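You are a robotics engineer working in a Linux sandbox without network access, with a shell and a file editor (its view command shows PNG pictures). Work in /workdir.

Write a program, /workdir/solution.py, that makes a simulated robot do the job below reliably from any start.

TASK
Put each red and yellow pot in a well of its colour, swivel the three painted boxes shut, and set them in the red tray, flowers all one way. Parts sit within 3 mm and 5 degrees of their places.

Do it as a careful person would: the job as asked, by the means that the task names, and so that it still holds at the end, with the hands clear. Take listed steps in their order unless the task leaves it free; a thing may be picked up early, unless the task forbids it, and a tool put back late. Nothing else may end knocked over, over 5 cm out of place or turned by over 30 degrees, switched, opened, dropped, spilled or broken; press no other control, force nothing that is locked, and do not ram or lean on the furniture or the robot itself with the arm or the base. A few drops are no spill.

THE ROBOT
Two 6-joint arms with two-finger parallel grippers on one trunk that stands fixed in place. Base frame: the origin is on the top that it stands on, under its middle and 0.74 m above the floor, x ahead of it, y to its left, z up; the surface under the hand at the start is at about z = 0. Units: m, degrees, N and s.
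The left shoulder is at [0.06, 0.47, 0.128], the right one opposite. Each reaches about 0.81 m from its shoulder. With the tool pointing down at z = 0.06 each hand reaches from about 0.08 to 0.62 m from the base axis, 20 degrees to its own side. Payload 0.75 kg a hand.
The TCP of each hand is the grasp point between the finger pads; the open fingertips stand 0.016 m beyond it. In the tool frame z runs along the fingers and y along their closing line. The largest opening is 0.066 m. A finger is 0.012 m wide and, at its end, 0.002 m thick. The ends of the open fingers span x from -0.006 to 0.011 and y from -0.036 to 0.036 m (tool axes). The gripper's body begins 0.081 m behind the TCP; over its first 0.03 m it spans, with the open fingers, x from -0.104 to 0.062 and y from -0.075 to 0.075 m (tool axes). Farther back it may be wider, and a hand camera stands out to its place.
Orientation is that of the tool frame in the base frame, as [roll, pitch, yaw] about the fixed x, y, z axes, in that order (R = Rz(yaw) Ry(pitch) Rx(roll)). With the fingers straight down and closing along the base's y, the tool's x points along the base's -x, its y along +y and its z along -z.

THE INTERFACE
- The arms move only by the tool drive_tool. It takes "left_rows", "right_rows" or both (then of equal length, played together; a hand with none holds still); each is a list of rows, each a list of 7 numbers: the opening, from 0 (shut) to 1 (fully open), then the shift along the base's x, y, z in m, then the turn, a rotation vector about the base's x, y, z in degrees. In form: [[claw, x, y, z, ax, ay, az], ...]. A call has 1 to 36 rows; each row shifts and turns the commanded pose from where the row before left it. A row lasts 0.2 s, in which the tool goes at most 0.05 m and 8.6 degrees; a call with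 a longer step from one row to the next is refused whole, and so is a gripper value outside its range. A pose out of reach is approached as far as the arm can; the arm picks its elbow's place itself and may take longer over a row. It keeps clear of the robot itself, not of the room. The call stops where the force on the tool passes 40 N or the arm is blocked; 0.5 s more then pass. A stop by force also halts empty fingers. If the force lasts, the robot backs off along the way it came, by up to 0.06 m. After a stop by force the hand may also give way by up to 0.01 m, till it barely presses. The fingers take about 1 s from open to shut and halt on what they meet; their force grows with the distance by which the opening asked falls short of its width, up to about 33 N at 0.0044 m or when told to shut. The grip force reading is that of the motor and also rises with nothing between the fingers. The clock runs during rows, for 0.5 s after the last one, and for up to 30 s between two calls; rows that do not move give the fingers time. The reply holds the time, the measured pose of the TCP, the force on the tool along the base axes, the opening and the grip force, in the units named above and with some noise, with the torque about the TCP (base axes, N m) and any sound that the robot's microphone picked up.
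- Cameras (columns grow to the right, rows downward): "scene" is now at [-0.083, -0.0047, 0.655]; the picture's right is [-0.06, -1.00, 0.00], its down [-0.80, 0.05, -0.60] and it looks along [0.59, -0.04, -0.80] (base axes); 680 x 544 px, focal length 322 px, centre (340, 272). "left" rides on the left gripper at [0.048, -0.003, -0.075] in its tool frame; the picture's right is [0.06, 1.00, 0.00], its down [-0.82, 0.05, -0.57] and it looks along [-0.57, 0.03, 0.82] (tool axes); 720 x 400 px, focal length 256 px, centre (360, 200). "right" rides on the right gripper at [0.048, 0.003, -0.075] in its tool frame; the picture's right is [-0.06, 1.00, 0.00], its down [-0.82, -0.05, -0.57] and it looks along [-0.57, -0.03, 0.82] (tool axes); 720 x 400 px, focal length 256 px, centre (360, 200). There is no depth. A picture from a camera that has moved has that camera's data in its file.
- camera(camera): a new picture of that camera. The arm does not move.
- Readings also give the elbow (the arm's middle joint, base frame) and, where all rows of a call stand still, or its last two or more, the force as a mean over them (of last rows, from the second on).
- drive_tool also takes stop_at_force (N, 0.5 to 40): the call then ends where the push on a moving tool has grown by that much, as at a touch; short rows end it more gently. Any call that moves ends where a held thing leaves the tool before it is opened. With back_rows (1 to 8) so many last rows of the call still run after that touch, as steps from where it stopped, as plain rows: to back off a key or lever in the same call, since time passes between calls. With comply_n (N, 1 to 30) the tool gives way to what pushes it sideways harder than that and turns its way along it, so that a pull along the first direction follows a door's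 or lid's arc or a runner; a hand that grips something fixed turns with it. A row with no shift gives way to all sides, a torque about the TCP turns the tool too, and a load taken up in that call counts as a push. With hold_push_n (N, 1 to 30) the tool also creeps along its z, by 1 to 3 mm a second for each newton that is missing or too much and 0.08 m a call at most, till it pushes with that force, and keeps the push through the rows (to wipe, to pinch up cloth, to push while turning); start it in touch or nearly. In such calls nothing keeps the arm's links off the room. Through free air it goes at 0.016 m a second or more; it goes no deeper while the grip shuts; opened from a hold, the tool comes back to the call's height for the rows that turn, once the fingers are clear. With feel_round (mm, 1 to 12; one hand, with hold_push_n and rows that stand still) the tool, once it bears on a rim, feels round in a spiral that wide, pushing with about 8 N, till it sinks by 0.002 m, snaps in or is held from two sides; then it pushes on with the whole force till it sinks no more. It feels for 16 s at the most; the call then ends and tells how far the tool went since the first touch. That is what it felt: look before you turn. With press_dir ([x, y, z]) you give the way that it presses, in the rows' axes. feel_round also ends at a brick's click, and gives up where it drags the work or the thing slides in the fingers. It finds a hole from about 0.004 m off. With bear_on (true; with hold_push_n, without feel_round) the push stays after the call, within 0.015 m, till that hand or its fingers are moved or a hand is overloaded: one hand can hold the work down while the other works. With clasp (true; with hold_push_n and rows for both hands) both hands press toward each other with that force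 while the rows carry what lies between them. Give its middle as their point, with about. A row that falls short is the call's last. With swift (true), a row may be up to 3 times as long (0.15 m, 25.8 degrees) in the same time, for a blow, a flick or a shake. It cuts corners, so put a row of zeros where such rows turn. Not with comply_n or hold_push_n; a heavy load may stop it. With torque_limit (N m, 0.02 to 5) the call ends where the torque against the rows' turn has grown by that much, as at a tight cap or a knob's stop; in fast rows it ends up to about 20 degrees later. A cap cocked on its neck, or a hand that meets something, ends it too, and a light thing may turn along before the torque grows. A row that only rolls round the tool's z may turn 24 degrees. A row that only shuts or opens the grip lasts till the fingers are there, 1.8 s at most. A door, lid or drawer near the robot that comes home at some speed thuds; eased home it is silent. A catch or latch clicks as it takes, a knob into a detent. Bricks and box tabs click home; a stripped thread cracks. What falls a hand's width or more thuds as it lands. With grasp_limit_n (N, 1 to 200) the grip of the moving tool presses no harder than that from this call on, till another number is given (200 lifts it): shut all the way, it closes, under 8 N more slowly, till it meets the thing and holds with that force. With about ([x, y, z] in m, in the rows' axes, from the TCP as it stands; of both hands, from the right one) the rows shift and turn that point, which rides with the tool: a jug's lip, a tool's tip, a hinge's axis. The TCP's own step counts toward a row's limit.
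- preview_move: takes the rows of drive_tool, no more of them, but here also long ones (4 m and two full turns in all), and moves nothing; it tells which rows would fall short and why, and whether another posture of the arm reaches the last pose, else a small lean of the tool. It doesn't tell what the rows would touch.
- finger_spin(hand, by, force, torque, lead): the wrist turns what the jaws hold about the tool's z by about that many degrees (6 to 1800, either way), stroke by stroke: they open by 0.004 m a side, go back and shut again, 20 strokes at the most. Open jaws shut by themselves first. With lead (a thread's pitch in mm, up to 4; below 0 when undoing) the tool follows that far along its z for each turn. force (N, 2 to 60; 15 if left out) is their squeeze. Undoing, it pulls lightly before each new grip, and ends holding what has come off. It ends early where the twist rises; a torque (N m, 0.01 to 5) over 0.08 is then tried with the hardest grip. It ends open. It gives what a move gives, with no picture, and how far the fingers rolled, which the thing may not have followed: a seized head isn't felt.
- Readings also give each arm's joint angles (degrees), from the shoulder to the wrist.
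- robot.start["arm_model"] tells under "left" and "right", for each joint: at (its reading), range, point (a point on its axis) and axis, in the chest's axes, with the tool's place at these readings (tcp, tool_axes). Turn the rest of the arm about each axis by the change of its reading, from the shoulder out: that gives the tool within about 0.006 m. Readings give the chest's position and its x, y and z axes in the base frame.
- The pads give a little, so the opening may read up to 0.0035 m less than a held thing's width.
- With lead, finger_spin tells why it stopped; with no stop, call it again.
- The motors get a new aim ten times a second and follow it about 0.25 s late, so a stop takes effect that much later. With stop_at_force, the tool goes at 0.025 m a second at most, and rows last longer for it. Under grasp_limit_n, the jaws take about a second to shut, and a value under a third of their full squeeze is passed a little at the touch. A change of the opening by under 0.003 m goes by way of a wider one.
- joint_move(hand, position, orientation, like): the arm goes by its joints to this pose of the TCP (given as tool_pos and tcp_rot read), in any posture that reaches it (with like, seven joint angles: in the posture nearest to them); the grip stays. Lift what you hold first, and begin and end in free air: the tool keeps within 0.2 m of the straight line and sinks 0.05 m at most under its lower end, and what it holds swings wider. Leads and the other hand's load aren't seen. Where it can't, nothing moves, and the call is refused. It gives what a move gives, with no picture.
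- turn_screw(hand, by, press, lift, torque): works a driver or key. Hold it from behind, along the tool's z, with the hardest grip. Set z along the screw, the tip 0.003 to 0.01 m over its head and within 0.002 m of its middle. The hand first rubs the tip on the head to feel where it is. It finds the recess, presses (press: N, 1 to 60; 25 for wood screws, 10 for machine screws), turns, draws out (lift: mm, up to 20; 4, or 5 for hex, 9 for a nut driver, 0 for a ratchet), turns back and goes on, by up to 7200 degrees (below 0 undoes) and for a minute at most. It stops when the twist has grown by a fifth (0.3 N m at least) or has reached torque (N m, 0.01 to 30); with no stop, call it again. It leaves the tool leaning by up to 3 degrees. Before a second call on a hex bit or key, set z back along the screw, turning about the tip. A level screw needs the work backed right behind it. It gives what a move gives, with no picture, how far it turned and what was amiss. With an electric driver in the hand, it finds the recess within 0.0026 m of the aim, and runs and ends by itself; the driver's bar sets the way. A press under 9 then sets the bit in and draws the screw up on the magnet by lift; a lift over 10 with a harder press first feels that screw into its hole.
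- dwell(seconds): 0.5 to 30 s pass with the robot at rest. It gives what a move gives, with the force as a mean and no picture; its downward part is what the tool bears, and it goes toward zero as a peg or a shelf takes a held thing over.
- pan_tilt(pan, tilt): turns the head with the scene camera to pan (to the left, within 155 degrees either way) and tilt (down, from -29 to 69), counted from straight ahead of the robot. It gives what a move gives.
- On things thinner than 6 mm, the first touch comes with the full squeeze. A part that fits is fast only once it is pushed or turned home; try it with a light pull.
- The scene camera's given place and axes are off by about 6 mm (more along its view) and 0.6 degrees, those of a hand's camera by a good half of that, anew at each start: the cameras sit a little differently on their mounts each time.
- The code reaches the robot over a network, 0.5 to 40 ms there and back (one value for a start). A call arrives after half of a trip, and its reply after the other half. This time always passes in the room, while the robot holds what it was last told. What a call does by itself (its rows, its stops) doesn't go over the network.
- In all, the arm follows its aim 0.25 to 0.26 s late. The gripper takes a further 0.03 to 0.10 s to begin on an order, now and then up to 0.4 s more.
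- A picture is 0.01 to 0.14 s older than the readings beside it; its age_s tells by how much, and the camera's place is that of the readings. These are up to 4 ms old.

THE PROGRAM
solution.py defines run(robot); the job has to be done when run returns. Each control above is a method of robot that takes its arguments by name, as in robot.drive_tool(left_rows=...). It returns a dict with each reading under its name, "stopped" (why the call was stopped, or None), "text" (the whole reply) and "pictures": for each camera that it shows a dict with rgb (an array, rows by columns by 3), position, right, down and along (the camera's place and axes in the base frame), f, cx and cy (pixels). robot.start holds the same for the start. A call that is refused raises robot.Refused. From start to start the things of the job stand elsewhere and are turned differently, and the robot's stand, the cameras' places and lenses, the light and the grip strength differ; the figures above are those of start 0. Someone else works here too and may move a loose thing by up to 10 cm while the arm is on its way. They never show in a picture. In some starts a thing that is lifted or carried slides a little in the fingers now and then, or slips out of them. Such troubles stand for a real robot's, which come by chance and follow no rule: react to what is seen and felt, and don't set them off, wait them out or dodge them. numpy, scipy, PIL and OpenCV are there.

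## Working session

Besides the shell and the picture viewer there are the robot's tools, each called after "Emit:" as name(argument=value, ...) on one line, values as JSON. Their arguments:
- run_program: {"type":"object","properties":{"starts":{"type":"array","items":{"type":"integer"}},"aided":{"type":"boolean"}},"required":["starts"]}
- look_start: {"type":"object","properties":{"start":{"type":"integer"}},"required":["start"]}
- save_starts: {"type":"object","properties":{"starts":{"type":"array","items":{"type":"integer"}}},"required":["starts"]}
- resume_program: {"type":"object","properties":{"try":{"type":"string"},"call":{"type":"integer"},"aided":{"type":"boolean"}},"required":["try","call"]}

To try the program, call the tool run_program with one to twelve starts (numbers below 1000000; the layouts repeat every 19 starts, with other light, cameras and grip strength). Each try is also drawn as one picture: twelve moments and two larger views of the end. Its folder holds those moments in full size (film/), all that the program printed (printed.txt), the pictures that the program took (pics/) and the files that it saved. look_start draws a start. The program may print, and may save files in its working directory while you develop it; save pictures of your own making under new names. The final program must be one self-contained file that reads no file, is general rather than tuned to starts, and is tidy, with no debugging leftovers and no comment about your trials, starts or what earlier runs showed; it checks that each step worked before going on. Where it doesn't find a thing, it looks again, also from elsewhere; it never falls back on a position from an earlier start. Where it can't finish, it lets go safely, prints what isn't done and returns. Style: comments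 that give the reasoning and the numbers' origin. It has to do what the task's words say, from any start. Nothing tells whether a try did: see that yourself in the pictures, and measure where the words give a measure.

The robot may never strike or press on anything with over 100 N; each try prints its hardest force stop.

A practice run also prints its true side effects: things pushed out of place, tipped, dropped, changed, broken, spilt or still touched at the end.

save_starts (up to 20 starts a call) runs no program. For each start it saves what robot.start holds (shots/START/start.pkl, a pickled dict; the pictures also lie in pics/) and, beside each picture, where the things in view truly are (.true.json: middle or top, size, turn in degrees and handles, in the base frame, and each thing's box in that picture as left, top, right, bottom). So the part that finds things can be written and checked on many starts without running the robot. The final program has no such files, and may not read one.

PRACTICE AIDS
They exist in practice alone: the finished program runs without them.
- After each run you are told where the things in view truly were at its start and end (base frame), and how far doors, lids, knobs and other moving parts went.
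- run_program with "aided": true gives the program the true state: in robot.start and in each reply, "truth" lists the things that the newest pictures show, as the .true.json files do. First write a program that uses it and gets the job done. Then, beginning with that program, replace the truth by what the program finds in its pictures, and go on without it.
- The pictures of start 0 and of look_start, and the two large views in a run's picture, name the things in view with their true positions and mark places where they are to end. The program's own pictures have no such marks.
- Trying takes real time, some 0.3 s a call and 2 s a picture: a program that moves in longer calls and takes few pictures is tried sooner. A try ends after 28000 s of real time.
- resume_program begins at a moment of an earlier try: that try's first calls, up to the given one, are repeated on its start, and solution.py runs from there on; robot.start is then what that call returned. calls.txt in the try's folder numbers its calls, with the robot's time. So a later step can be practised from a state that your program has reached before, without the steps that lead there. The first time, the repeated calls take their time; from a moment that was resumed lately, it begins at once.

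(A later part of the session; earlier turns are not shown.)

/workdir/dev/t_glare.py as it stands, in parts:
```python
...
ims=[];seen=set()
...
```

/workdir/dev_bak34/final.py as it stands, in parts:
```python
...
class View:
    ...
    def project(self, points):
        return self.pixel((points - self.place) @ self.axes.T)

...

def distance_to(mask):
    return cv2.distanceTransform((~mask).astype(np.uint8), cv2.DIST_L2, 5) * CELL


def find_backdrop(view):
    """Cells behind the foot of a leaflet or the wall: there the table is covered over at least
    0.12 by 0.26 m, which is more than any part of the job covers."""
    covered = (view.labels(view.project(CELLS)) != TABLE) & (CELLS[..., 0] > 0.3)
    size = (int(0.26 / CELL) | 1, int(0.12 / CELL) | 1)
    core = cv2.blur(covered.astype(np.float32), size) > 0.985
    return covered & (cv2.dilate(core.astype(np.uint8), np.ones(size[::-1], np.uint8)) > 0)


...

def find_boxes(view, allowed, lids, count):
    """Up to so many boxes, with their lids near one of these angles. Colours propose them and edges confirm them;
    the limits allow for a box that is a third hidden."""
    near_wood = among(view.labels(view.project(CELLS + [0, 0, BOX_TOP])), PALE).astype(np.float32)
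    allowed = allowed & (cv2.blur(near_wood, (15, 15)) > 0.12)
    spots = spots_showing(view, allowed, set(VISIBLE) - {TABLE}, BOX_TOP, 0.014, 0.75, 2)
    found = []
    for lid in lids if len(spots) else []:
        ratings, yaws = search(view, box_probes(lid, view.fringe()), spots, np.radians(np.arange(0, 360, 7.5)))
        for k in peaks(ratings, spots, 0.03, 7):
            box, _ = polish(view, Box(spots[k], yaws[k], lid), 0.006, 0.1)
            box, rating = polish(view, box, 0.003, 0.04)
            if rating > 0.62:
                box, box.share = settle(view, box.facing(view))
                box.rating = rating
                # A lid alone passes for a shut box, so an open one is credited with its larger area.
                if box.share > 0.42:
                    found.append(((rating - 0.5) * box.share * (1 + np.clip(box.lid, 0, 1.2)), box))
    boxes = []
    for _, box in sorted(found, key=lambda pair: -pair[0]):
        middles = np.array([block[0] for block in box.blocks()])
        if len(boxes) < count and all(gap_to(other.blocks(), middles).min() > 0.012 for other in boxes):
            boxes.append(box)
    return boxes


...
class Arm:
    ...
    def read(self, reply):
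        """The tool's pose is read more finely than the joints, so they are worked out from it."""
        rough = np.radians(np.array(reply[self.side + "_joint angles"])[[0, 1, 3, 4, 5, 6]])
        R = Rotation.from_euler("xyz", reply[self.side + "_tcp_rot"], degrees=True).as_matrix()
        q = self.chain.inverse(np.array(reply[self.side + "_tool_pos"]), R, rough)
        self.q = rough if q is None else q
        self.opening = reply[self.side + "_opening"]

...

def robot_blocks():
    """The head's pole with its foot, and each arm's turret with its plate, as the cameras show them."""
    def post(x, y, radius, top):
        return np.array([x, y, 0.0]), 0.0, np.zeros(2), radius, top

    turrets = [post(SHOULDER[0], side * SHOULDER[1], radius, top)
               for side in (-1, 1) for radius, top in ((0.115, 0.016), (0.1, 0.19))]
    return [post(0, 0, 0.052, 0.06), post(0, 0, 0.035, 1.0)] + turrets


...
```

Emit:
run_program(starts=[4000,4001,4002,4003,4004,4005,4006,4007,4008,4009,4010,4011])

```text
start 4000: the program ran to its end; ended at 605 s after 323 calls; force stops 0; side effects: none; picture: runs/035_start4000/film.png
truly, at the start (base frame, m): red gift tray middle [0.191, 0.051, 0.008], turned -34.0 degrees; painted pine box middle [0.213, 0.252, 0.013], turned -61.0 degrees; yellow pot middle [0.323, -0.157, 0.009], turned 157.0 degrees; red pot middle [0.389, 0.12, 0.009], turned -174.0 degrees; painted pine box middle [0.35, 0.246, 0.013], turned 76.0 degrees; yellow pot middle [0.227, -0.226, 0.009], turned 13.0 degrees; red pot middle [0.425, 0.013, 0.009], turned -86.0 degrees; painted pine box middle [0.455, -0.301, 0.013], turned 166.0 degrees; yellow pot middle [0.036, -0.144, 0.009], turned -86.0 degrees; red pot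 middle [0.213, -0.375, 0.009], turned 129.0 degrees; painted swivel lid middle [0.326, 0.16, 0.03], turned to 130.0 degrees (shut 0.0, open 135.0); gift set leaflet middle [0.579, 0.048, 0.133], turned -92.0 degrees; painted swivel lid middle [0.173, 0.331, 0.03], turned to 130.0 degrees (shut 0.0, open 135.0); painted swivel lid middle [0.54, -0.326, 0.03], turned to 130.0 degrees (shut 0.0, open 135.0); brass top nut middle [0.248, -0.43, 0.023], turned -90.0 degrees
truly, at the end (base frame, m): red gift tray middle [0.191, 0.05, 0.008], turned -34.0 degrees; painted pine box middle [0.248, 0.013, 0.017], turned -124.0 degrees; painted pine box middle [0.135, 0.086, 0.017], turned -124.0 degrees; painted pine box middle [0.191, 0.05, 0.017], turned -124.0 degrees; green bead middle [0.243, -0.505, 0.028], turned -90.0 degrees; brass top nut middle [0.248, -0.43, 0.023], turned -90.0 degrees; short lamp arm middle [0.338, -0.515, 0.012], turned -88.0 degrees; red bead middle [0.243, -0.585, 0.02], turned -90.0 degrees; long lamp arm middle [0.413, -0.525, 0.012], turned -88.0 degrees; marble lamp base middle [0.288, -0.75, 0.084], turned -90.0 degrees
truly, parts that move: painted swivel lid turns from 0 (shut) to 135 (open) degrees: 130 at the start, 130 to 130 on the way, 130 at the end; painted swivel lid turns from 0 (shut) to 135 (open) degrees: 130 at the start, 130 to 130 on the way, 130 at the end; painted swivel lid turns from 0 (shut) to 135 (open) degrees: 130 at the start, 130 to 130 on the way, 130 at the end; painted swivel lid turns from 0 (shut) to 135 (open) degrees: 130 at the start, -0 to 130 on the way, -0 at the end; painted swivel lid turns from 0 (shut) to 135 (open) degrees: 130 at the start, 130 to 130 on the way, 130 at the end; painted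 swivel lid turns from 0 (shut) to 135 (open) degrees: 130 at the start, 130 to 130 on the way, 130 at the end; painted swivel lid turns from 0 (shut) to 135 (open) degrees: 130 at the start, 130 to 130 on the way, 130 at the end; painted swivel lid turns from 0 (shut) to 135 (open) degrees: 129.8 at the start, 129.8 to 129.8 on the way, 129.8 at the end
Setback: the left arm was stopped: out of reach
Done.

start 4001: the program ran to its end; ended at 525 s after 292 calls; force stops 0; side effects: none; picture: runs/035_start4001/film.png
truly, at the start (base frame, m): red gift tray middle [0.361, 0.064, 0.008], turned 148.0 degrees; painted pine box middle [0.172, 0.227, 0.013], turned -76.0 degrees; yellow pot middle [0.225, -0.359, 0.009], turned 55.0 degrees; red pot middle [0.107, 0.028, 0.009], turned 24.0 degrees; painted pine box middle [0.461, 0.342, 0.013], turned 136.0 degrees; yellow pot middle [0.142, 0.084, 0.009], turned 0.0 degrees; red pot middle [0.253, -0.213, 0.009], turned -49.0 degrees; painted pine box middle [0.435, -0.278, 0.013], turned 82.0 degrees; yellow pot middle [0.356, -0.099, 0.009], turned 158.0 degrees; red pot middle [0.449, -0.149, 0.009], turned 1.0 degrees; painted swivel lid middle [0.419, -0.365, 0.03], turned to 130.0 degrees (shut 0.0, open 135.0); brass top nut middle [0.298, -0.43, 0.023], turned -90.0 degrees; gift set leaflet middle [0.619, -0.007, 0.133], turned -89.0 degrees; painted swivel lid middle [0.523, 0.279, 0.03], turned to 130.0 degrees (shut 0.0, open 135.0); painted swivel lid middle [0.153, 0.313, 0.03], turned to 130.0 degrees (shut 0.0, open 135.0); green bead middle [0.293, -0.505, 0.028], turned -90.0 degrees
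truly, at the end (base frame, m): red gift tray middle [0.36, 0.064, 0.008], turned 147.0 degrees; painted pine box middle [0.36, 0.064, 0.017], turned -123.0 degrees; painted pine box middle [0.303, 0.1, 0.017], turned -122.0 degrees; painted pine box middle [0.418, 0.028, 0.017], turned -122.0 degrees; green bead middle [0.293, -0.505, 0.028], turned -90.0 degrees; brass top nut middle [0.298, -0.43, 0.023], turned -90.0 degrees; red bead middle [0.293, -0.585, 0.02], turned -90.0 degrees; short lamp arm middle [0.388, -0.515, 0.012], turned -88.0 degrees; long lamp arm middle [0.463, -0.525, 0.012], turned -88.0 degrees; marble lamp base middle [0.338, -0.75, 0.084], turned -90.0 degrees; painted swivel lid middle [0.303, 0.1, 0.034], turned to 0.0 degrees (shut 0.0, open 135.0)
truly, parts that move: painted swivel lid turns from 0 (shut) to 135 (open) degrees: 130 at the start, 130 to 130 on the way, 130 at the end; painted swivel lid turns from 0 (shut) to 135 (open) degrees: 130 at the start, 130 to 130 on the way, 130 at the end; painted swivel lid turns from 0 (shut) to 135 (open) degrees: 130 at the start, 130 to 130 on the way, 130 at the end; painted swivel lid turns from 0 (shut) to 135 (open) degrees: 130 at the start, 0 to 130 on the way, 0 at the end; painted swivel lid turns from 0 (shut) to 135 (open) degrees: 130 at the start, 130 to 130 on the way, 130 at the end; painted swivel lid turns from 0 (shut) to 135 (open) degrees: -0 at the start, -0 to -0 on the way, -0 at the end; painted swivel lid turns from 0 (shut) to 135 (open) degrees: 0.1 at the start, 0.1 to 0.1 on the way, 0.1 at the end; painted swivel lid turns from 0 (shut) to 135 (open) degrees: -0 at the start, -0 to -0 on the way, 0 at the end
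Done.

start 4002: the program ran to its end; ended at 692 s after 281 calls; force stops 0; side effects: none; picture: runs/035_start4002/film.png
truly, at the start (base frame, m): red gift tray middle [0.329, 0.022, 0.008], turned -85.0 degrees; painted pine box middle [0.153, 0.19, 0.013], turned 11.0 degrees; yellow pot middle [0.454, -0.135, 0.009], turned 40.0 degrees; red pot middle [0.159, 0.1, 0.009], turned 129.0 degrees; painted pine box middle [0.378, 0.265, 0.013], turned 139.0 degrees; yellow pot middle [0.451, -0.043, 0.009], turned 152.0 degrees; red pot middle [0.189, -0.125, 0.009], turned -168.0 degrees; painted pine box middle [0.618, -0.23, 0.013], turned 139.0 degrees; yellow pot middle [0.445, -0.292, 0.009], turned 18.0 degrees; red pot middle [0.169, -0.338, 0.009], turned -34.0 degrees; painted swivel lid middle [0.443, 0.206, 0.03], turned to 130.0 degrees (shut 0.0, open 135.0); brass top nut middle [0.298, -0.38, 0.023], turned -90.0 degrees; green bead middle [0.293, -0.455, 0.028], turned -90.0 degrees; gift set leaflet middle [0.615, 0.143, 0.133], turned -95.0 degrees; short lamp arm middle [0.388, -0.465, 0.012], turned -88.0 degrees; painted swivel lid middle [0.066, 0.176, 0.03], turned to 130.0 degrees (shut 0.0, open 135.0)
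truly, at the end (base frame, m): red gift tray middle [0.328, 0.022, 0.008], turned -85.0 degrees; painted pine box middle [0.322, 0.089, 0.017], turned -175.0 degrees; painted pine box middle [0.329, 0.021, 0.017], turned -174.0 degrees; painted pine box middle [0.334, -0.046, 0.017], turned -174.0 degrees; green bead middle [0.293, -0.455, 0.028], turned -90.0 degrees; red bead middle [0.293, -0.535, 0.02], turned -90.0 degrees; brass top nut middle [0.298, -0.38, 0.023], turned -90.0 degrees; short lamp arm middle [0.388, -0.465, 0.012], turned -88.0 degrees; long lamp arm middle [0.463, -0.475, 0.012], turned -88.0 degrees; marble lamp base middle [0.338, -0.7, 0.084], turned -90.0 degrees; painted swivel lid middle [0.322, 0.089, 0.034], turned to 0.0 degrees (shut 0.0, open 135.0)
truly, parts that move: painted swivel lid turns from 0 (shut) to 135 (open) degrees: 130 at the start, 130 to 130 on the way, 130 at the end; painted swivel lid turns from 0 (shut) to 135 (open) degrees: 130 at the start, 130 to 130 on the way, 130 at the end; painted swivel lid turns from 0 (shut) to 135 (open) degrees: 130 at the start, 0 to 132.6 on the way, 0 at the end; painted swivel lid turns from 0 (shut) to 135 (open) degrees: 130 at the start, 130 to 130 on the way, 130 at the end; painted swivel lid turns from 0 (shut) to 135 (open) degrees: 130 at the start, 130 to 130 on the way, 130 at the end; painted swivel lid turns from 0 (shut) to 135 (open) degrees: 130 at the start, 130 to 130 on the way, 130 at the end; painted swivel lid turns from 0 (shut) to 135 (open) degrees: 130 at the start, 130 to 130 on the way, 130 at the end; painted swivel lid turns from 0 (shut) to 135 (open) degrees: 132.6 at the start, 132.6 to 132.6 on the way, 132.6 at the end
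Setback: the yellow pot is not where it was
Done.

start 4003: the program ran to its end; ended at 560 s after 318 calls; force stops 0; side effects: none; picture: runs/035_start4003/film.png
truly, at the start (base frame, m): red gift tray middle [0.367, 0.008, 0.008], turned -134.0 degrees; painted pine box middle [0.351, 0.274, 0.013], turned -165.0 degrees; yellow pot middle [0.199, -0.073, 0.009], turned 82.0 degrees; red pot middle [0.198, 0.033, 0.009], turned -113.0 degrees; painted pine box middle [0.172, 0.246, 0.013], turned -52.0 degrees; yellow pot middle [0.242, -0.243, 0.009], turned 36.0 degrees; red pot middle [0.217, -0.172, 0.009], turned 27.0 degrees; painted pine box middle [0.432, -0.226, 0.013], turned 56.0 degrees; yellow pot middle [0.317, -0.317, 0.009], turned 0.0 degrees; red pot middle [0.097, -0.258, 0.009], turned -59.0 degrees; short lamp arm middle [0.388, -0.515, 0.012], turned -88.0 degrees; green bead middle [0.293, -0.505, 0.028], turned -90.0 degrees; long lamp arm middle [0.463, -0.525, 0.012], turned -88.0 degrees; brass top nut middle [0.298, -0.43, 0.023], turned -90.0 degrees; red bead middle [0.293, -0.585, 0.02], turned -90.0 degrees; painted swivel lid middle [0.38, -0.297, 0.03], turned to 130.0 degrees (shut 0.0, open 135.0)
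truly, at the end (base frame, m): red gift tray middle [0.365, 0.005, 0.008], turned -135.0 degrees; painted pine box middle [0.413, 0.053, 0.017], turned -45.0 degrees; painted pine box middle [0.364, 0.005, 0.017], turned -45.0 degrees; painted pine box middle [0.317, -0.044, 0.017], turned -45.0 degrees; green bead middle [0.293, -0.505, 0.028], turned -90.0 degrees; brass top nut middle [0.298, -0.43, 0.023], turned -90.0 degrees; red bead middle [0.293, -0.585, 0.02], turned -90.0 degrees; short lamp arm middle [0.388, -0.515, 0.012], turned -88.0 degrees; long lamp arm middle [0.463, -0.525, 0.012], turned -88.0 degrees; marble lamp base middle [0.338, -0.75, 0.084], turned -90.0 degrees
truly, parts that move: painted swivel lid turns from 0 (shut) to 135 (open) degrees: 130 at the start, -0 to 130.1 on the way, -0 at the end; painted swivel lid turns from 0 (shut) to 135 (open) degrees: 130 at the start, 130 to 130.1 on the way, 130.1 at the end; painted swivel lid turns from 0 (shut) to 135 (open) degrees: 130 at the start, 130 to 130 on the way, 130 at the end; painted swivel lid turns from 0 (shut) to 135 (open) degrees: 130 at the start, 130 to 130 on the way, 130 at the end; painted swivel lid turns from 0 (shut) to 135 (open) degrees: 130 at the start, 130 to 130 on the way, 130 at the end; painted swivel lid turns from 0 (shut) to 135 (open) degrees: 130 at the start, 130 to 130 on the way, 130 at the end; painted swivel lid turns from 0 (shut) to 135 (open) degrees: 130 at the start, 130 to 130 on the way, 130 at the end; painted swivel lid turns from 0 (shut) to 135 (open) degrees: 130.2 at the start, 130.2 to 130.2 on the way, 130.2 at the end
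Done.

start 4004: the program ran to its end; ended at 467 s after 258 calls; force stops 0; side effects: none; picture: runs/035_start4004/film.png
truly, at the start (base frame, m): red gift tray middle [0.354, 0.074, 0.008], turned -177.0 degrees; painted pine box middle [0.313, 0.4, 0.013], turned -145.0 degrees; yellow pot middle [0.349, -0.242, 0.009], turned -94.0 degrees; red pot middle [0.473, -0.196, 0.009], turned -129.0 degrees; painted pine box middle [0.289, 0.284, 0.013], turned 161.0 degrees; yellow pot middle [0.185, 0.181, 0.009], turned 143.0 degrees; red pot middle [0.15, -0.03, 0.009], turned -31.0 degrees; painted pine box middle [0.175, -0.139, 0.013], turned 71.0 degrees; yellow pot middle [0.176, 0.064, 0.009], turned 42.0 degrees; red pot middle [0.184, -0.272, 0.009], turned -57.0 degrees; painted swivel lid middle [0.371, 0.253, 0.03], turned to 130.0 degrees (shut 0.0, open 135.0); painted swivel lid middle [0.143, -0.222, 0.03], turned to 130.0 degrees (shut 0.0, open 135.0); painted swivel lid middle [0.387, 0.448, 0.03], turned to 130.0 degrees (shut 0.0, open 135.0); gift set leaflet middle [0.628, 0.071, 0.133], turned -90.0 degrees; brass top nut middle [0.298, -0.38, 0.023], turned -90.0 degrees; green bead middle [0.293, -0.455, 0.028], turned -90.0 degrees
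truly, at the end (base frame, m): red gift tray middle [0.351, 0.075, 0.008], turned -177.0 degrees; painted pine box middle [0.419, 0.079, 0.017], turned 93.0 degrees; painted pine box middle [0.351, 0.074, 0.017], turned 93.0 degrees; painted pine box middle [0.283, 0.07, 0.017], turned 93.0 degrees; green bead middle [0.293, -0.455, 0.028], turned -90.0 degrees; red bead middle [0.293, -0.535, 0.02], turned -90.0 degrees; brass top nut middle [0.298, -0.38, 0.023], turned -90.0 degrees; short lamp arm middle [0.388, -0.465, 0.012], turned -88.0 degrees; long lamp arm middle [0.463, -0.475, 0.012], turned -88.0 degrees; marble lamp base middle [0.338, -0.7, 0.084], turned -90.0 degrees
truly, parts that move: painted swivel lid turns from 0 (shut) to 135 (open) degrees: 130 at the start, 130 to 130 on the way, 130 at the end; painted swivel lid turns from 0 (shut) to 135 (open) degrees: 130 at the start, 130 to 130 on the way, 130 at the end; painted swivel lid turns from 0 (shut) to 135 (open) degrees: 130 at the start, 130 to 130 on the way, 130 at the end; painted swivel lid turns from 0 (shut) to 135 (open) degrees: 130 at the start, -0 to 130.3 on the way, -0 at the end; painted swivel lid turns from 0 (shut) to 135 (open) degrees: 130.3 at the start, 130.3 to 130.3 on the way, 130.3 at the end; painted swivel lid turns from 0 (shut) to 135 (open) degrees: 130.3 at the start, 130.3 to 130.3 on the way, 130.3 at the end; painted swivel lid turns from 0 (shut) to 135 (open) degrees: 130 at the start, 130 to 130 on the way, 130 at the end; painted swivel lid turns from 0 (shut) to 135 (open) degrees: 129.9 at the start, 129.9 to 129.9 on the way, 129.9 at the end
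Done.

start 4005: the program ran to its end; ended at 538 s after 288 calls; force stops 0; side effects: none; picture: runs/035_start4005/film.png
truly, at the start (base frame, m): red gift tray middle [0.329, 0.08, 0.008], turned 176.0 degrees; painted pine box middle [0.102, 0.276, 0.013], turned -18.0 degrees; yellow pot middle [0.08, 0.161, 0.009], turned -154.0 degrees; red pot middle [0.322, 0.199, 0.009], turned 99.0 degrees; painted pine box middle [0.259, 0.318, 0.013], turned -109.0 degrees; yellow pot middle [0.29, -0.086, 0.009], turned 101.0 degrees; red pot middle [0.204, -0.09, 0.009], turned -54.0 degrees; painted pine box middle [0.332, -0.177, 0.013], turned 98.0 degrees; yellow pot middle [0.244, -0.186, 0.009], turned -124.0 degrees; red pot middle [0.072, -0.063, 0.009], turned -149.0 degrees; long lamp arm middle [0.413, -0.425, 0.012], turned -88.0 degrees; painted swivel lid middle [0.29, 0.401, 0.03], turned to 130.0 degrees (shut 0.0, open 135.0); short lamp arm middle [0.338, -0.415, 0.012], turned -88.0 degrees; red bead middle [0.243, -0.485, 0.02], turned -90.0 degrees; green bead middle [0.243, -0.405, 0.028], turned -90.0 degrees; gift set leaflet middle [0.559, 0.187, 0.133], turned -91.0 degrees
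truly, at the end (base frame, m): red gift tray middle [0.328, 0.082, 0.008], turned 176.0 degrees; painted pine box middle [0.329, 0.081, 0.017], turned -94.0 degrees; painted pine box middle [0.26, 0.085, 0.017], turned -94.0 degrees; painted pine box middle [0.396, 0.078, 0.017], turned -93.0 degrees; red bead middle [0.243, -0.485, 0.02], turned -90.0 degrees; green bead middle [0.243, -0.405, 0.028], turned -90.0 degrees; short lamp arm middle [0.338, -0.415, 0.012], turned -88.0 degrees; brass top nut middle [0.248, -0.33, 0.023], turned -90.0 degrees; marble lamp base middle [0.288, -0.65, 0.084], turned -90.0 degrees; long lamp arm middle [0.413, -0.425, 0.012], turned -88.0 degrees; lamp tree leaflet middle [0.585, -0.65, 0.133], turned -90.0 degrees; painted swivel lid middle [0.26, 0.085, 0.034], turned to 0.0 degrees (shut 0.0, open 135.0); gift set leaflet middle [0.559, 0.187, 0.133], turned -91.0 degrees; painted swivel lid middle [0.329, 0.081, 0.034], turned to 0.0 degrees (shut 0.0, open 135.0)
truly, parts that move: painted swivel lid turns from 0 (shut) to 135 (open) degrees: 130 at the start, -0 to 130 on the way, -0 at the end; painted swivel lid turns from 0 (shut) to 135 (open) degrees: 130 at the start, 130 to 130 on the way, 130 at the end; painted swivel lid turns from 0 (shut) to 135 (open) degrees: 130 at the start, 130 to 130 on the way, 130 at the end; painted swivel lid turns from 0 (shut) to 135 (open) degrees: 130 at the start, 130 to 130 on the way, 130 at the end; painted swivel lid turns from 0 (shut) to 135 (open) degrees: 130 at the start, 130 to 130 on the way, 130 at the end; painted swivel lid turns from 0 (shut) to 135 (open) degrees: 2.7 at the start, 2.7 to 2.7 on the way, 2.7 at the end; painted swivel lid turns from 0 (shut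) to 135 (open) degrees: -0 at the start, -0 to -0 on the way, -0 at the end; painted swivel lid turns from 0 (shut) to 135 (open) degrees: -0 at the start, -0 to -0 on the way, -0 at the end
Setback: the box has been turned
Done.

start 4006: the program ran to its end; ended at 513 s after 283 calls; force stops 0; side effects: none; picture: runs/035_start4006/film.png
truly, at the start (base frame, m): red gift tray middle [0.346, 0.064, 0.008], turned -91.0 degrees; painted pine box middle [0.258, 0.306, 0.013], turned -13.0 degrees; yellow pot middle [0.468, -0.11, 0.009], turned 109.0 degrees; red pot middle [0.24, 0.031, 0.009], turned -93.0 degrees; painted pine box middle [0.434, 0.29, 0.013], turned -161.0 degrees; yellow pot middle [0.14, 0.085, 0.009], turned -47.0 degrees; red pot middle [0.265, -0.286, 0.009], turned 155.0 degrees; painted pine box middle [0.374, -0.155, 0.013], turned 116.0 degrees; yellow pot middle [0.215, -0.032, 0.009], turned 15.0 degrees; red pot middle [0.277, -0.104, 0.009], turned -169.0 degrees; painted swivel lid middle [0.411, -0.236, 0.03], turned to 130.0 degrees (shut 0.0, open 135.0); painted swivel lid middle [0.172, 0.329, 0.03], turned to 130.0 degrees (shut 0.0, open 135.0); painted swivel lid middle [0.518, 0.317, 0.03], turned to 130.0 degrees (shut 0.0, open 135.0); gift set leaflet middle [0.622, 0.026, 0.133], turned -87.0 degrees; brass top nut middle [0.298, -0.43, 0.023], turned -90.0 degrees
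truly, at the end (base frame, m): red gift tray middle [0.346, 0.064, 0.008], turned -92.0 degrees; painted pine box middle [0.348, 0.131, 0.017], turned 179.0 degrees; painted pine box middle [0.346, 0.062, 0.017], turned 179.0 degrees; painted pine box middle [0.345, -0.003, 0.017], turned 178.0 degrees; green bead middle [0.293, -0.505, 0.028], turned -90.0 degrees; brass top nut middle [0.298, -0.43, 0.023], turned -90.0 degrees; red bead middle [0.293, -0.585, 0.02], turned -90.0 degrees; short lamp arm middle [0.388, -0.515, 0.012], turned -88.0 degrees; long lamp arm middle [0.463, -0.525, 0.012], turned -88.0 degrees; marble lamp base middle [0.338, -0.75, 0.084], turned -90.0 degrees; painted swivel lid middle [0.348, 0.131, 0.034], turned to 0.0 degrees (shut 0.0, open 135.0)
truly, parts that move: painted swivel lid turns from 0 (shut) to 135 (open) degrees: 130 at the start, 130 to 130 on the way, 130 at the end; painted swivel lid turns from 0 (shut) to 135 (open) degrees: 130 at the start, 130 to 130 on the way, 130 at the end; painted swivel lid turns from 0 (shut) to 135 (open) degrees: 130 at the start, 130 to 130 on the way, 130 at the end; painted swivel lid turns from 0 (shut) to 135 (open) degrees: 130 at the start, 0 to 130.1 on the way, 0 at the end; painted swivel lid turns from 0 (shut) to 135 (open) degrees: 130 at the start, 130 to 130 on the way, 130 at the end; painted swivel lid turns from 0 (shut) to 135 (open) degrees: 130 at the start, 130 to 130 on the way, 130 at the end; painted swivel lid turns from 0 (shut) to 135 (open) degrees: 130 at the start, 130 to 130 on the way, 130 at the end; painted swivel lid turns from 0 (shut) to 135 (open) degrees: 130.1 at the start, 130.1 to 130.1 on the way, 130.1 at the end
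Done.

start 4007: the program ran to its end; ended at 587 s after 323 calls; force stops 0; side effects: none; picture: runs/035_start4007/film.png
truly, at the start (base frame, m): red gift tray middle [0.39, 0.185, 0.008], turned -75.0 degrees; painted pine box middle [0.227, 0.449, 0.013], turned 127.0 degrees; yellow pot middle [0.214, 0.09, 0.009], turned -62.0 degrees; red pot middle [0.416, -0.07, 0.009], turned 60.0 degrees; painted pine box middle [0.453, 0.414, 0.013], turned 64.0 degrees; yellow pot middle [0.401, 0.026, 0.009], turned 176.0 degrees; red pot middle [0.088, -0.036, 0.009], turned 107.0 degrees; painted pine box middle [0.259, -0.039, 0.013], turned 103.0 degrees; yellow pot middle [0.374, -0.258, 0.009], turned 50.0 degrees; red pot middle [0.296, -0.19, 0.009], turned 161.0 degrees; painted swivel lid middle [0.276, -0.125, 0.03], turned to 130.0 degrees (shut 0.0, open 135.0); painted swivel lid middle [0.412, 0.336, 0.03], turned to 130.0 degrees (shut 0.0, open 135.0); painted swivel lid middle [0.278, 0.377, 0.03], turned to 130.0 degrees (shut 0.0, open 135.0); gift set leaflet middle [0.607, 0.032, 0.133], turned -94.0 degrees; brass top nut middle [0.298, -0.33, 0.023], turned -90.0 degrees; green bead middle [0.293, -0.405, 0.028], turned -90.0 degrees
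truly, at the end (base frame, m): red gift tray middle [0.391, 0.183, 0.008], turned -75.0 degrees; painted pine box middle [0.408, 0.116, 0.017], turned 15.0 degrees; painted pine box middle [0.391, 0.183, 0.017], turned 15.0 degrees; painted pine box middle [0.374, 0.248, 0.017], turned 15.0 degrees; red bead middle [0.293, -0.485, 0.02], turned -90.0 degrees; green bead middle [0.293, -0.405, 0.028], turned -90.0 degrees; brass top nut middle [0.298, -0.33, 0.023], turned -90.0 degrees; short lamp arm middle [0.388, -0.415, 0.012], turned -88.0 degrees; marble lamp base middle [0.338, -0.65, 0.084], turned -90.0 degrees; long lamp arm middle [0.463, -0.425, 0.012], turned -88.0 degrees; painted swivel lid middle [0.374, 0.248, 0.034], turned to 0.0 degrees (shut 0.0, open 135.0); painted swivel lid middle [0.391, 0.183, 0.034], turned to 0.0 degrees (shut 0.0, open 135.0); lamp tree leaflet middle [0.635, -0.65, 0.133], turned -90.0 degrees; painted swivel lid middle [0.408, 0.116, 0.034], turned to 0.0 degrees (shut 0.0, open 135.0)
truly, parts that move: painted swivel lid turns from 0 (shut) to 135 (open) degrees: 130 at the start, 130 to 130 on the way, 130 at the end; painted swivel lid turns from 0 (shut) to 135 (open) degrees: 130 at the start, 130 to 130 on the way, 130 at the end; painted swivel lid turns from 0 (shut) to 135 (open) degrees: 130 at the start, 130 to 130 on the way, 130 at the end; painted swivel lid turns from 0 (shut) to 135 (open) degrees: 130 at the start, 130 to 130 on the way, 130 at the end; painted swivel lid turns from 0 (shut) to 135 (open) degrees: 130.3 at the start, 130.3 to 130.3 on the way, 130.3 at the end; painted swivel lid turns from 0 (shut) to 135 (open) degrees: 130.3 at the start, 130.3 to 130.3 on the way, 130.3 at the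 end; painted swivel lid turns from 0 (shut) to 135 (open) degrees: 17.6 at the start, -0 to 17.6 on the way, -0 at the end; painted swivel lid turns from 0 (shut) to 135 (open) degrees: -0 at the start, -0 to -0 on the way, -0 at the end
Done.

start 4008: the program ran to its end; ended at 541 s after 298 calls; force stops 0; side effects: none; picture: runs/035_start4008/film.png
truly, at the start (base frame, m): red gift tray middle [0.19, 0.031, 0.008], turned 61.0 degrees; painted pine box middle [0.181, 0.226, 0.013], turned -47.0 degrees; yellow pot middle [0.153, -0.253, 0.009], turned -133.0 degrees; red pot middle [0.275, -0.254, 0.009], turned -119.0 degrees; painted pine box middle [0.33, 0.325, 0.013], turned 93.0 degrees; yellow pot middle [0.227, -0.154, 0.009], turned -12.0 degrees; red pot middle [0.405, 0.052, 0.009], turned 92.0 degrees; painted pine box middle [0.358, -0.159, 0.013], turned 105.0 degrees; yellow pot middle [0.094, -0.211, 0.009], turned 167.0 degrees; red pot middle [0.354, -0.379, 0.009], turned -141.0 degrees; painted swivel lid middle [0.378, -0.246, 0.03], turned to 130.0 degrees (shut 0.0, open 135.0); painted swivel lid middle [0.331, 0.236, 0.03], turned to 130.0 degrees (shut 0.0, open 135.0); gift set leaflet middle [0.568, -0.08, 0.133], turned -87.0 degrees; painted swivel lid middle [0.122, 0.292, 0.03], turned to 130.0 degrees (shut 0.0, open 135.0); brass top nut middle [0.248, -0.43, 0.023], turned -90.0 degrees; green bead middle [0.243, -0.505, 0.028], turned -90.0 degrees
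truly, at the end (base frame, m): red gift tray middle [0.19, 0.032, 0.008], turned 61.0 degrees; painted pine box middle [0.19, 0.03, 0.017], turned -29.0 degrees; painted pine box middle [0.224, 0.09, 0.017], turned -29.0 degrees; painted pine box middle [0.157, -0.027, 0.017], turned -29.0 degrees; green bead middle [0.243, -0.505, 0.028], turned -90.0 degrees; brass top nut middle [0.248, -0.43, 0.023], turned -90.0 degrees; short lamp arm middle [0.338, -0.515, 0.012], turned -88.0 degrees; red bead middle [0.243, -0.585, 0.02], turned -90.0 degrees; long lamp arm middle [0.413, -0.525, 0.012], turned -88.0 degrees; marble lamp base middle [0.288, -0.75, 0.084], turned -90.0 degrees; painted swivel lid middle [0.224, 0.09, 0.034], turned to 0.0 degrees (shut 0.0, open 135.0)
truly, parts that move: painted swivel lid turns from 0 (shut) to 135 (open) degrees: 130 at the start, 0 to 130 on the way, 0 at the end; painted swivel lid turns from 0 (shut) to 135 (open) degrees: 130 at the start, 130 to 130 on the way, 130 at the end; painted swivel lid turns from 0 (shut) to 135 (open) degrees: 130 at the start, 130 to 130 on the way, 130 at the end; painted swivel lid turns from 0 (shut) to 135 (open) degrees: 130 at the start, -0 to 130 on the way, 0 at the end; painted swivel lid turns from 0 (shut) to 135 (open) degrees: 130 at the start, 130 to 130 on the way, 130 at the end; painted swivel lid turns from 0 (shut) to 135 (open) degrees: -0 at the start, -0 to -0 on the way, -0 at the end; painted swivel lid turns from 0 (shut) to 135 (open) degrees: -0 at the start, -0 to -0 on the way, -0 at the end; painted swivel lid turns from 0 (shut) to 135 (open) degrees: 130 at the start, 130 to 130 on the way, 130 at the end
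Setback: the box is not where it was
Done.

start 4009: the program ran to its end; ended at 523 s after 281 calls; force stops 0; side effects: none; picture: runs/035_start4009/film.png
truly, at the start (base frame, m): red gift tray middle [0.321, -0.085, 0.008], turned -119.0 degrees; painted pine box middle [0.268, 0.161, 0.013], turned -129.0 degrees; yellow pot middle [0.116, 0.043, 0.009], turned 46.0 degrees; red pot middle [0.509, -0.279, 0.009], turned -60.0 degrees; painted pine box middle [0.476, 0.279, 0.013], turned -54.0 degrees; yellow pot middle [0.136, -0.166, 0.009], turned 91.0 degrees; red pot middle [0.478, -0.083, 0.009], turned 12.0 degrees; painted pine box middle [0.424, -0.309, 0.013], turned -97.0 degrees; yellow pot middle [0.199, -0.25, 0.009], turned 160.0 degrees; red pot middle [0.342, -0.298, 0.009], turned -63.0 degrees; painted swivel lid middle [0.326, 0.228, 0.03], turned to 130.0 degrees (shut 0.0, open 135.0); painted swivel lid middle [0.436, -0.222, 0.03], turned to 130.0 degrees (shut 0.0, open 135.0); gift set leaflet middle [0.621, -0.007, 0.133], turned -89.0 degrees; painted swivel lid middle [0.426, 0.352, 0.03], turned to 130.0 degrees (shut 0.0, open 135.0); brass top nut middle [0.298, -0.43, 0.023], turned -90.0 degrees; green bead middle [0.293, -0.505, 0.028], turned -90.0 degrees
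truly, at the end (base frame, m): red gift tray middle [0.321, -0.086, 0.008], turned -119.0 degrees; painted pine box middle [0.355, -0.028, 0.017], turned 151.0 degrees; painted pine box middle [0.288, -0.144, 0.017], turned 151.0 degrees; painted pine box middle [0.321, -0.085, 0.017], turned 151.0 degrees; green bead middle [0.293, -0.505, 0.028], turned -90.0 degrees; brass top nut middle [0.298, -0.43, 0.023], turned -90.0 degrees; red bead middle [0.293, -0.585, 0.02], turned -90.0 degrees; short lamp arm middle [0.388, -0.515, 0.012], turned -88.0 degrees; long lamp arm middle [0.463, -0.525, 0.012], turned -88.0 degrees; marble lamp base middle [0.338, -0.75, 0.084], turned -90.0 degrees; painted swivel lid middle [0.288, -0.144, 0.034], turned to 0.1 degrees (shut 0.0, open 135.0)
truly, parts that move: painted swivel lid turns from 0 (shut) to 135 (open) degrees: 130 at the start, 130 to 130 on the way, 130 at the end; painted swivel lid turns from 0 (shut) to 135 (open) degrees: 130 at the start, 130 to 130 on the way, 130 at the end; painted swivel lid turns from 0 (shut) to 135 (open) degrees: 130 at the start, 130 to 130 on the way, 130 at the end; painted swivel lid turns from 0 (shut) to 135 (open) degrees: 130 at the start, -0 to 130 on the way, 0.1 at the end; painted swivel lid turns from 0 (shut) to 135 (open) degrees: 130 at the start, 130 to 130 on the way, 130 at the end; painted swivel lid turns from 0 (shut) to 135 (open) degrees: 130 at the start, 130 to 130 on the way, 130 at the end; painted swivel lid turns from 0 (shut) to 135 (open) degrees: 129.8 at the start, 129.8 to 129.8 on the way, 129.8 at the end; painted swivel lid turns from 0 (shut) to 135 (open) degrees: -0 at the start, -0 to -0 on the way, -0 at the end
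Setback: the red pot is not seen to stand in its well
Done.

start 4010: the program ran to its end; ended at 541 s after 308 calls; force stops 0; side effects: none; picture: runs/035_start4010/film.png
truly, at the start (base frame, m): red gift tray middle [0.35, 0.225, 0.008], turned -91.0 degrees; painted pine box middle [0.084, 0.176, 0.013], turned -71.0 degrees; yellow pot middle [0.11, -0.266, 0.009], turned 53.0 degrees; red pot middle [0.372, -0.001, 0.009], turned 60.0 degrees; painted pine box middle [0.208, 0.329, 0.013], turned -118.0 degrees; yellow pot middle [0.2, 0.123, 0.009], turned -24.0 degrees; red pot middle [0.148, -0.008, 0.009], turned -137.0 degrees; painted pine box middle [0.377, -0.23, 0.013], turned 155.0 degrees; yellow pot middle [0.177, -0.113, 0.009], turned 99.0 degrees; red pot middle [0.275, -0.158, 0.009], turned -102.0 degrees; painted swivel lid middle [0.457, -0.269, 0.03], turned to 130.0 degrees (shut 0.0, open 135.0); gift set leaflet middle [0.559, 0.141, 0.133], turned -91.0 degrees; painted swivel lid middle [0.252, 0.406, 0.03], turned to 130.0 degrees (shut 0.0, open 135.0); brass top nut middle [0.248, -0.33, 0.023], turned -90.0 degrees; painted swivel lid middle [0.058, 0.26, 0.03], turned to 130.0 degrees (shut 0.0, open 135.0); green bead middle [0.243, -0.405, 0.028], turned -90.0 degrees
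truly, at the end (base frame, m): red gift tray middle [0.35, 0.225, 0.008], turned -91.0 degrees; painted pine box middle [0.35, 0.225, 0.017], turned -2.0 degrees; painted pine box middle [0.352, 0.293, 0.017], turned -2.0 degrees; painted pine box middle [0.348, 0.157, 0.017], turned -1.0 degrees; green bead middle [0.243, -0.405, 0.028], turned -90.0 degrees; red bead middle [0.243, -0.485, 0.02], turned -90.0 degrees; short lamp arm middle [0.338, -0.415, 0.012], turned -88.0 degrees; brass top nut middle [0.248, -0.33, 0.023], turned -90.0 degrees; long lamp arm middle [0.413, -0.425, 0.012], turned -88.0 degrees; marble lamp base middle [0.288, -0.65, 0.084], turned -90.0 degrees; painted swivel lid middle [0.352, 0.293, 0.034], turned to 0.0 degrees (shut 0.0, open 135.0); painted swivel lid middle [0.35, 0.225, 0.034], turned to 0.0 degrees (shut 0.0, open 135.0); lamp tree leaflet middle [0.585, -0.65, 0.133], turned -90.0 degrees; painted swivel lid middle [0.348, 0.157, 0.034], turned to 0.0 degrees (shut 0.0, open 135.0)
truly, parts that move: painted swivel lid turns from 0 (shut) to 135 (open) degrees: 130 at the start, 130 to 130 on the way, 130 at the end; painted swivel lid turns from 0 (shut) to 135 (open) degrees: 130 at the start, 130 to 130 on the way, 130 at the end; painted swivel lid turns from 0 (shut) to 135 (open) degrees: 130 at the start, 130 to 130 on the way, 130 at the end; painted swivel lid turns from 0 (shut) to 135 (open) degrees: 130 at the start, -0 to 130 on the way, 129.9 at the end; painted swivel lid turns from 0 (shut) to 135 (open) degrees: 130 at the start, 130 to 130 on the way, 130 at the end; painted swivel lid turns from 0 (shut) to 135 (open) degrees: 130 at the start, 130 to 130 on the way, 130 at the end; painted swivel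 lid turns from 0 (shut) to 135 (open) degrees: 130 at the start, 130 to 130 on the way, 130 at the end; painted swivel lid turns from 0 (shut) to 135 (open) degrees: 129.9 at the start, 129.9 to 129.9 on the way, 129.9 at the end
Done.

start 4011: the program ran to its end; ended at 492 s after 265 calls; force stops 0; side effects: none; picture: runs/035_start4011/film.png
truly, at the start (base frame, m): red gift tray middle [0.307, 0.034, 0.008], turned -89.0 degrees; painted pine box middle [0.179, 0.211, 0.013], turned -92.0 degrees; yellow pot middle [0.227, -0.363, 0.009], turned -24.0 degrees; red pot middle [0.313, -0.132, 0.009], turned -106.0 degrees; painted pine box middle [0.489, 0.29, 0.013], turned -135.0 degrees; yellow pot middle [0.185, -0.02, 0.009], turned 177.0 degrees; red pot middle [0.413, -0.021, 0.009], turned 57.0 degrees; painted pine box middle [0.158, -0.284, 0.013], turned 6.0 degrees; yellow pot middle [0.089, -0.089, 0.009], turned 69.0 degrees; red pot middle [0.374, -0.315, 0.009], turned 28.0 degrees; painted swivel lid middle [0.185, 0.3, 0.03], turned to 130.0 degrees (shut 0.0, open 135.0); painted swivel lid middle [0.07, -0.29, 0.03], turned to 130.0 degrees (shut 0.0, open 135.0); gift set leaflet middle [0.559, -0.011, 0.133], turned -89.0 degrees; brass top nut middle [0.248, -0.43, 0.023], turned -90.0 degrees; painted swivel lid middle [0.553, 0.351, 0.03], turned to 130.0 degrees (shut 0.0, open 135.0); green bead middle [0.243, -0.505, 0.028], turned -90.0 degrees
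truly, at the end (base frame, m): red gift tray middle [0.306, 0.035, 0.008], turned -90.0 degrees; painted pine box middle [0.306, 0.035, 0.017], turned 0.0 degrees; painted pine box middle [0.306, 0.103, 0.017], turned 1.0 degrees; painted pine box middle [0.307, -0.032, 0.017], turned 1.0 degrees; green bead middle [0.243, -0.505, 0.028], turned -90.0 degrees; brass top nut middle [0.248, -0.43, 0.023], turned -90.0 degrees; red bead middle [0.243, -0.585, 0.02], turned -90.0 degrees; short lamp arm middle [0.338, -0.515, 0.012], turned -88.0 degrees; long lamp arm middle [0.413, -0.525, 0.012], turned -88.0 degrees; marble lamp base middle [0.288, -0.75, 0.084], turned -90.0 degrees; painted swivel lid middle [0.306, 0.103, 0.034], turned to 0.0 degrees (shut 0.0, open 135.0)
truly, parts that move: painted swivel lid turns from 0 (shut) to 135 (open) degrees: 130 at the start, 130 to 130 on the way, 130 at the end; painted swivel lid turns from 0 (shut) to 135 (open) degrees: 130 at the start, 130 to 130 on the way, 130 at the end; painted swivel lid turns from 0 (shut) to 135 (open) degrees: 130 at the start, 130 to 130 on the way, 130 at the end; painted swivel lid turns from 0 (shut) to 135 (open) degrees: 130 at the start, -0 to 130 on the way, 0 at the end; painted swivel lid turns from 0 (shut) to 135 (open) degrees: 130 at the start, 130 to 130 on the way, 130 at the end; painted swivel lid turns from 0 (shut) to 135 (open) degrees: -0 at the start, -0 to -0 on the way, -0 at the end; painted swivel lid turns from 0 (shut) to 135 (open) degrees: 1.7 at the start, 1.7 to 1.7 on the way, 1.7 at the end; painted swivel lid turns from 0 (shut) to 135 (open) degrees: 130 at the start, 130 to 130 on the way, 130 at the end
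Done.
```

```bash
cd /workdir/runs; ls 035_start4000/pics | head -12; ls 035_start4000/pics | wc -l; cat 035_start4000/pics/$(ls 035_start4000/pics | grep json | sed -n 5p) | head -40; cat ../dev/verify.py; tail -3 035_start4000/printed.txt; ls 035_start4000
```

```text
000_left.json
000_left.png
000_right.json
000_right.png
000_scene.json
000_scene.png
005_scene.json
005_scene.png
008_left.json
008_left.png
010_left.json
010_left.png
230
{"position": [0.3411, 0.2911, 0.1644], "right": [0.9868, 0.1623, -0.0019], "down": [0.1337, -0.8064, 0.5761], "along": [0.0919, -0.5687, -0.8174], "f": 255.5, "cx": 360.0, "cy": 200.0, "age_s": 0.038}# one row per run: the three boxes just before shutting, and the last look at the tray
import sys,re,cv2,pickle,numpy as np
rows=[]
for run in sys.argv[1:]:
    L=open(f'/workdir/runs/{run}/log.txt').read().split('\n'); ns=[]; last=None
    for i,l in enumerate(L):
        if 'STEP shut' in l or 'STEP look_over' in l:
            m=next((re.search(r'fit #(\d+) \S+ share \S+ n \d+ \[(.*)\]',x) for x in L[i+1:] if 'fit #' in x),None)
            if 'look_over' in l: last=int(m[1])
            elif float(m[2].split()[3])>100: ns.append(int(m[1]))
    ims=[cv2.resize(cv2.imdecode(pickle.load(open(f'/workdir/runs/{run}/d/{n:03d}.pkl','rb'))['png'],1)[:270,140:580,::-1],(264,162),interpolation=cv2.INTER_AREA) for n in (ns*3)[:0]+ns[-3:]+[last]]
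    while len(ims)<4: ims.insert(0,np.zeros_like(ims[0]))
    r=np.ascontiguousarray(np.hstack(ims)[:,:,:]); cv2.putText(r,run[9:],(2,14),0,0.5,(255,255,255)); rows.append(r)
if len(rows)%2: rows.append(np.zeros_like(rows[0]))
h=len(rows)//2; cv2.imwrite('/workdir/v/a.png',np.hstack([np.vstack(rows[:h]),np.vstack(rows[h:])]))
Setback: the left arm was stopped: out of reach
Done.
calls.txt
film
film.png
pics
printed.txt
solution.py
```

```bash
cd /workdir/dev; cat > verify_final.py <<'EOF'
# one row per run: each box in the last scene picture with three open lids, and the last hand picture of the tray
import sys, glob, json, cv2, numpy as np
ns = {}; exec(open('/workdir/dev_bak34/final.py').read(), ns)
def load(p):
    d = json.load(open(p[:-3] + 'json')); d['rgb'] = cv2.imread(p)[..., ::-1].copy(); return d
rows = []
for run in sys.argv[1:]:
    scenes = sorted(glob.glob(f'/workdir/runs/{run}/pics/*_scene.png'))[1:]
    def boxes(p):
        v = ns['View'](load(p)); allowed = (ns['distance_to'](ns['find_backdrop'](v)) > 0.012) & (ns['gap_to'](ns['robot_blocks'](), ns['CELLS']) > 0.005)
        return v, [b for b in ns['find_boxes'](v, allowed, [np.radians(130)], 3) if b.rating > 0.8 and b.lid > 1.9]
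    lo, hi = 0, len(scenes) - 1
    while hi - lo > 1:
        m = (lo + hi) // 2
        if len(boxes(scenes[m])[1]) == 3: lo = m
        else: hi = m
    v, bs = boxes(scenes[lo]); im = cv2.imread(scenes[lo]); ims = []
    for b in bs:
        u = v.project(b.at + [0, 0, 0.02]); ims.append(cv2.resize(cv2.getRectSubPix(im, (56, 56), tuple(float(x) for x in u)), (140, 140), interpolation=cv2.INTER_CUBIC))
    while len(ims) < 3: ims.append(np.zeros((140, 140, 3), np.uint8))
    last = sorted(glob.glob(f'/workdir/runs/{run}/pics/*_left.png') + glob.glob(f'/workdir/runs/{run}/pics/*_right.png'))[-1]
    ims.append(cv2.resize(cv2.imread(last)[:270, 140:580], (228, 140), interpolation=cv2.INTER_AREA))
    r = np.ascontiguousarray(np.hstack(ims)); cv2.putText(r, run[9:], (2, 14), 0, 0.5, (255, 255, 255)); rows.append(r)
if len(rows) % 2: rows.append(np.zeros_like(rows[0]))
h = len(rows) // 2; cv2.imwrite('/workdir/v/a.png', np.hstack([np.vstack(rows[:h]), np.vstack(rows[h:])]))
EOF
cd ../runs; time python3 ../dev/verify_final.py 035*
```

```text
real	1m8.595s
user	1m8.346s
sys	0m0.187s
```

View /workdir/v/a.png

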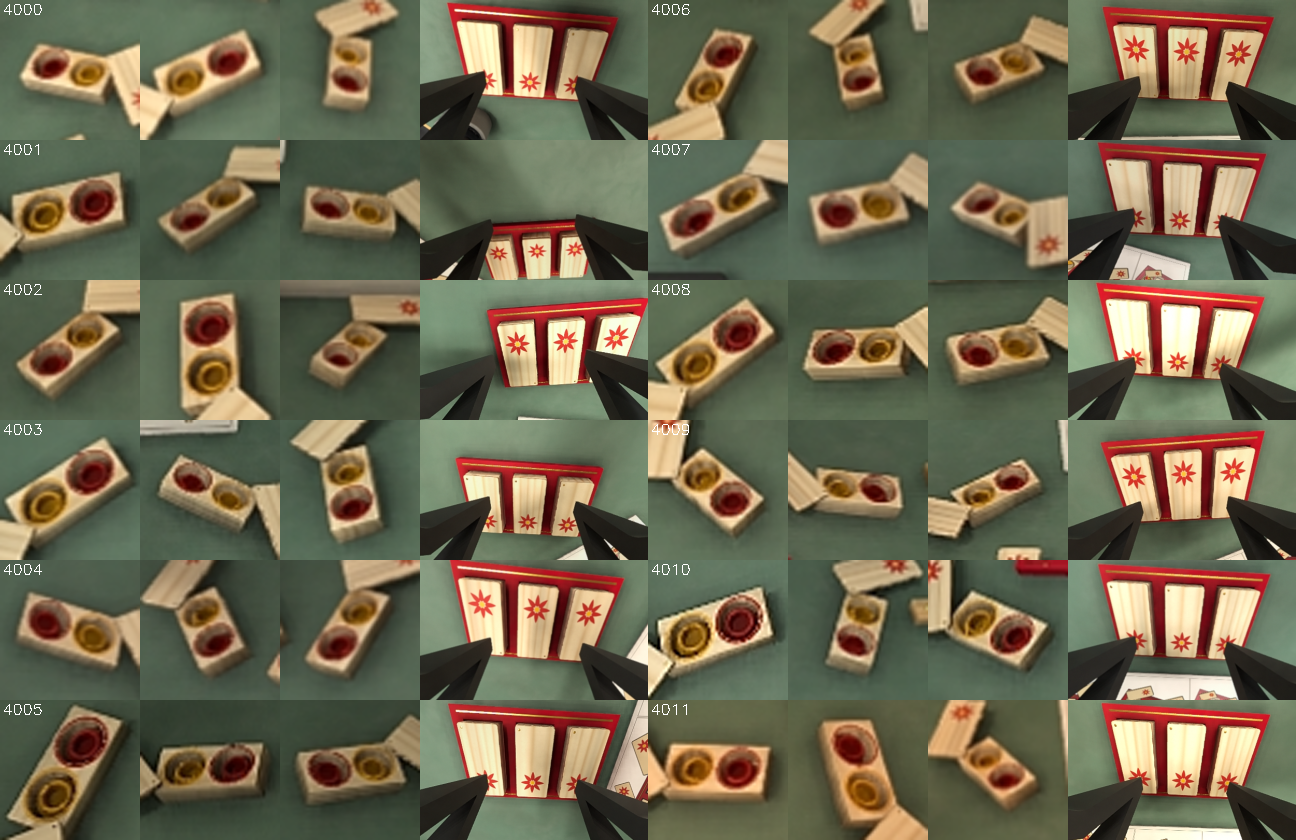

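```bash
cd /workdir/runs; for r in 4000 4002 4005 4008 4009; do echo == $r; grep -n dwell 035_start$r/calls.txt; ls 035_start$r/pics | grep png | sed 's/.png//; s/_scene/S/; s/_left/l/; s/_right/r/' | tr '\n' ' '; echo; done
```

```text
== 4000
000l 000r 000S 005S 008l 010l 013S 015r 018r 020S 023l 025S 028r 030r 033r 039r 041r 049r 052S 055l 058S 061r 063r 065r 070r 072r 080r 082S 084l 087S 089l 092l 094l 097l 100l 109l 111S 113l 116l 119l 122l 125l 133l 136S 138l 141l 144l 150l 152l 158l 161S 163l 165l 172l 175l 178l 185l 189S 191r 193r 199r 201S 203l 205l 208l 212l 218S 220l 222l 228l 230S 232l 234l 237l 240l 247S 249l 252S 254l 256l 262l 264l 269l 271S 273r 275r 277r 280r 282r 289r 293S 295l 297S 299l 301l 303l 306l 308l 311l 315l 319l 323S 325l 327S 329l 331l 333l 336l 338l 344l 347l 351l 355S 357l 359S 
== 4002
000l 000r 000S 005S 008l 010l 013S 016r 018r 021S 024r 026r 028r 032r 034r 042r 045S 048l 050l 053l 058l 060l 067l 070S 073r 075r 078r 082r 084r 092r 094S 097l 099l 102l 107l 109l 116l 119S 122r 124S 127r 129r 135r 141r 143r 155r 157S 160l 162l 165l 169l 172l 180l 182S 184l 187l 192l 194S 196l 198l 204l 206S 208r 210r 214r 217r 223S 225r 227r 232r 234S 236l 238l 241l 245l 247l 254l 258S 260r 262S 264l 266l 269l 273l 275l 280l 284S 286r 288S 290r 292r 294r 297r 299r 303r 308S 310r 312S 
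== 4005
000l 000r 000S 005S 008l 010S 013l 015l 018S 021r 023r 026S 029l 031l 033l 037l 039l 049l 051S 054r 056r 058r 062r 064r 071r 074S 077l 079l 081l 085l 087l 095l 097S 099r 102r 104r 107r 110r 117r 120S 123l 125l 129l 133l 135l 141l 145S 148l 150l 153l 158l 160l 167l 170S 172l 174l 180l 182l 187l 190S 192r 194r 200r 202S 204l 206l 208l 212l 219S 221l 223l 229l 231S 233l 235l 238l 242l 245l 248l 252S 254l 256S 258l 260l 262l 265l 267l 273l 277S 279l 281S 283r 285r 288r 291r 298S 300l 302l 304l 308l 310l 316l 320S 322l 324S 
== 4008
000l 000r 000S 005S 008l 010l 013S 016r 018r 021S 024r 026r 028r 032r 034r 041r 044S 047r 049r 051r 055r 057r 065r 068S 071l 073l 078l 082l 084l 092l 095S 098l 100l 103l 107l 109l 119l 121S 124l 126l 130l 134l 136l 145l 148S 150r 152r 154r 158r 165S 167l 169l 172l 176l 178l 185l 187S 189r 191r 193S 195l 197l 203l 205S 207r 209r 215r 217S 219l 221l 224l 227l 234S 236l 238l 244l 246S 248l 250l 252l 255l 257l 261l 264l 268l 272S 274l 276S 278l 280l 283l 286l 288l 292l 296S 298l 300S 302r 304r 306r 309r 311r 316r 319r 325r 329S 331l 333S 
== 4009
000l 000r 000S 005S 008l 010l 013S 015r 018r 020S 023r 025r 027r 031r 033r 042r 045S 048r 050r 052r 056r 058r 065r 068S 071r 073r 080r 086r 088r 094r 097S 100l 102l 105l 109l 111l 119l 121S 124l 126l 129l 134l 136l 141l 144S 146l 148l 152l 155l 157l 164l 166S 168l 170l 178l 180S 182l 184l 190l 192S 194r 196r 202r 204S 206l 208l 214l 216S 218r 220r 223r 226r 229r 234r 238S 240r 242S 244l 246l 249l 252l 254l 262l 266S 268r 270S 272l 274l 277l 282l 288S 290r 292r 295r 298r 300r 306r 310S 312r 314S 
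```

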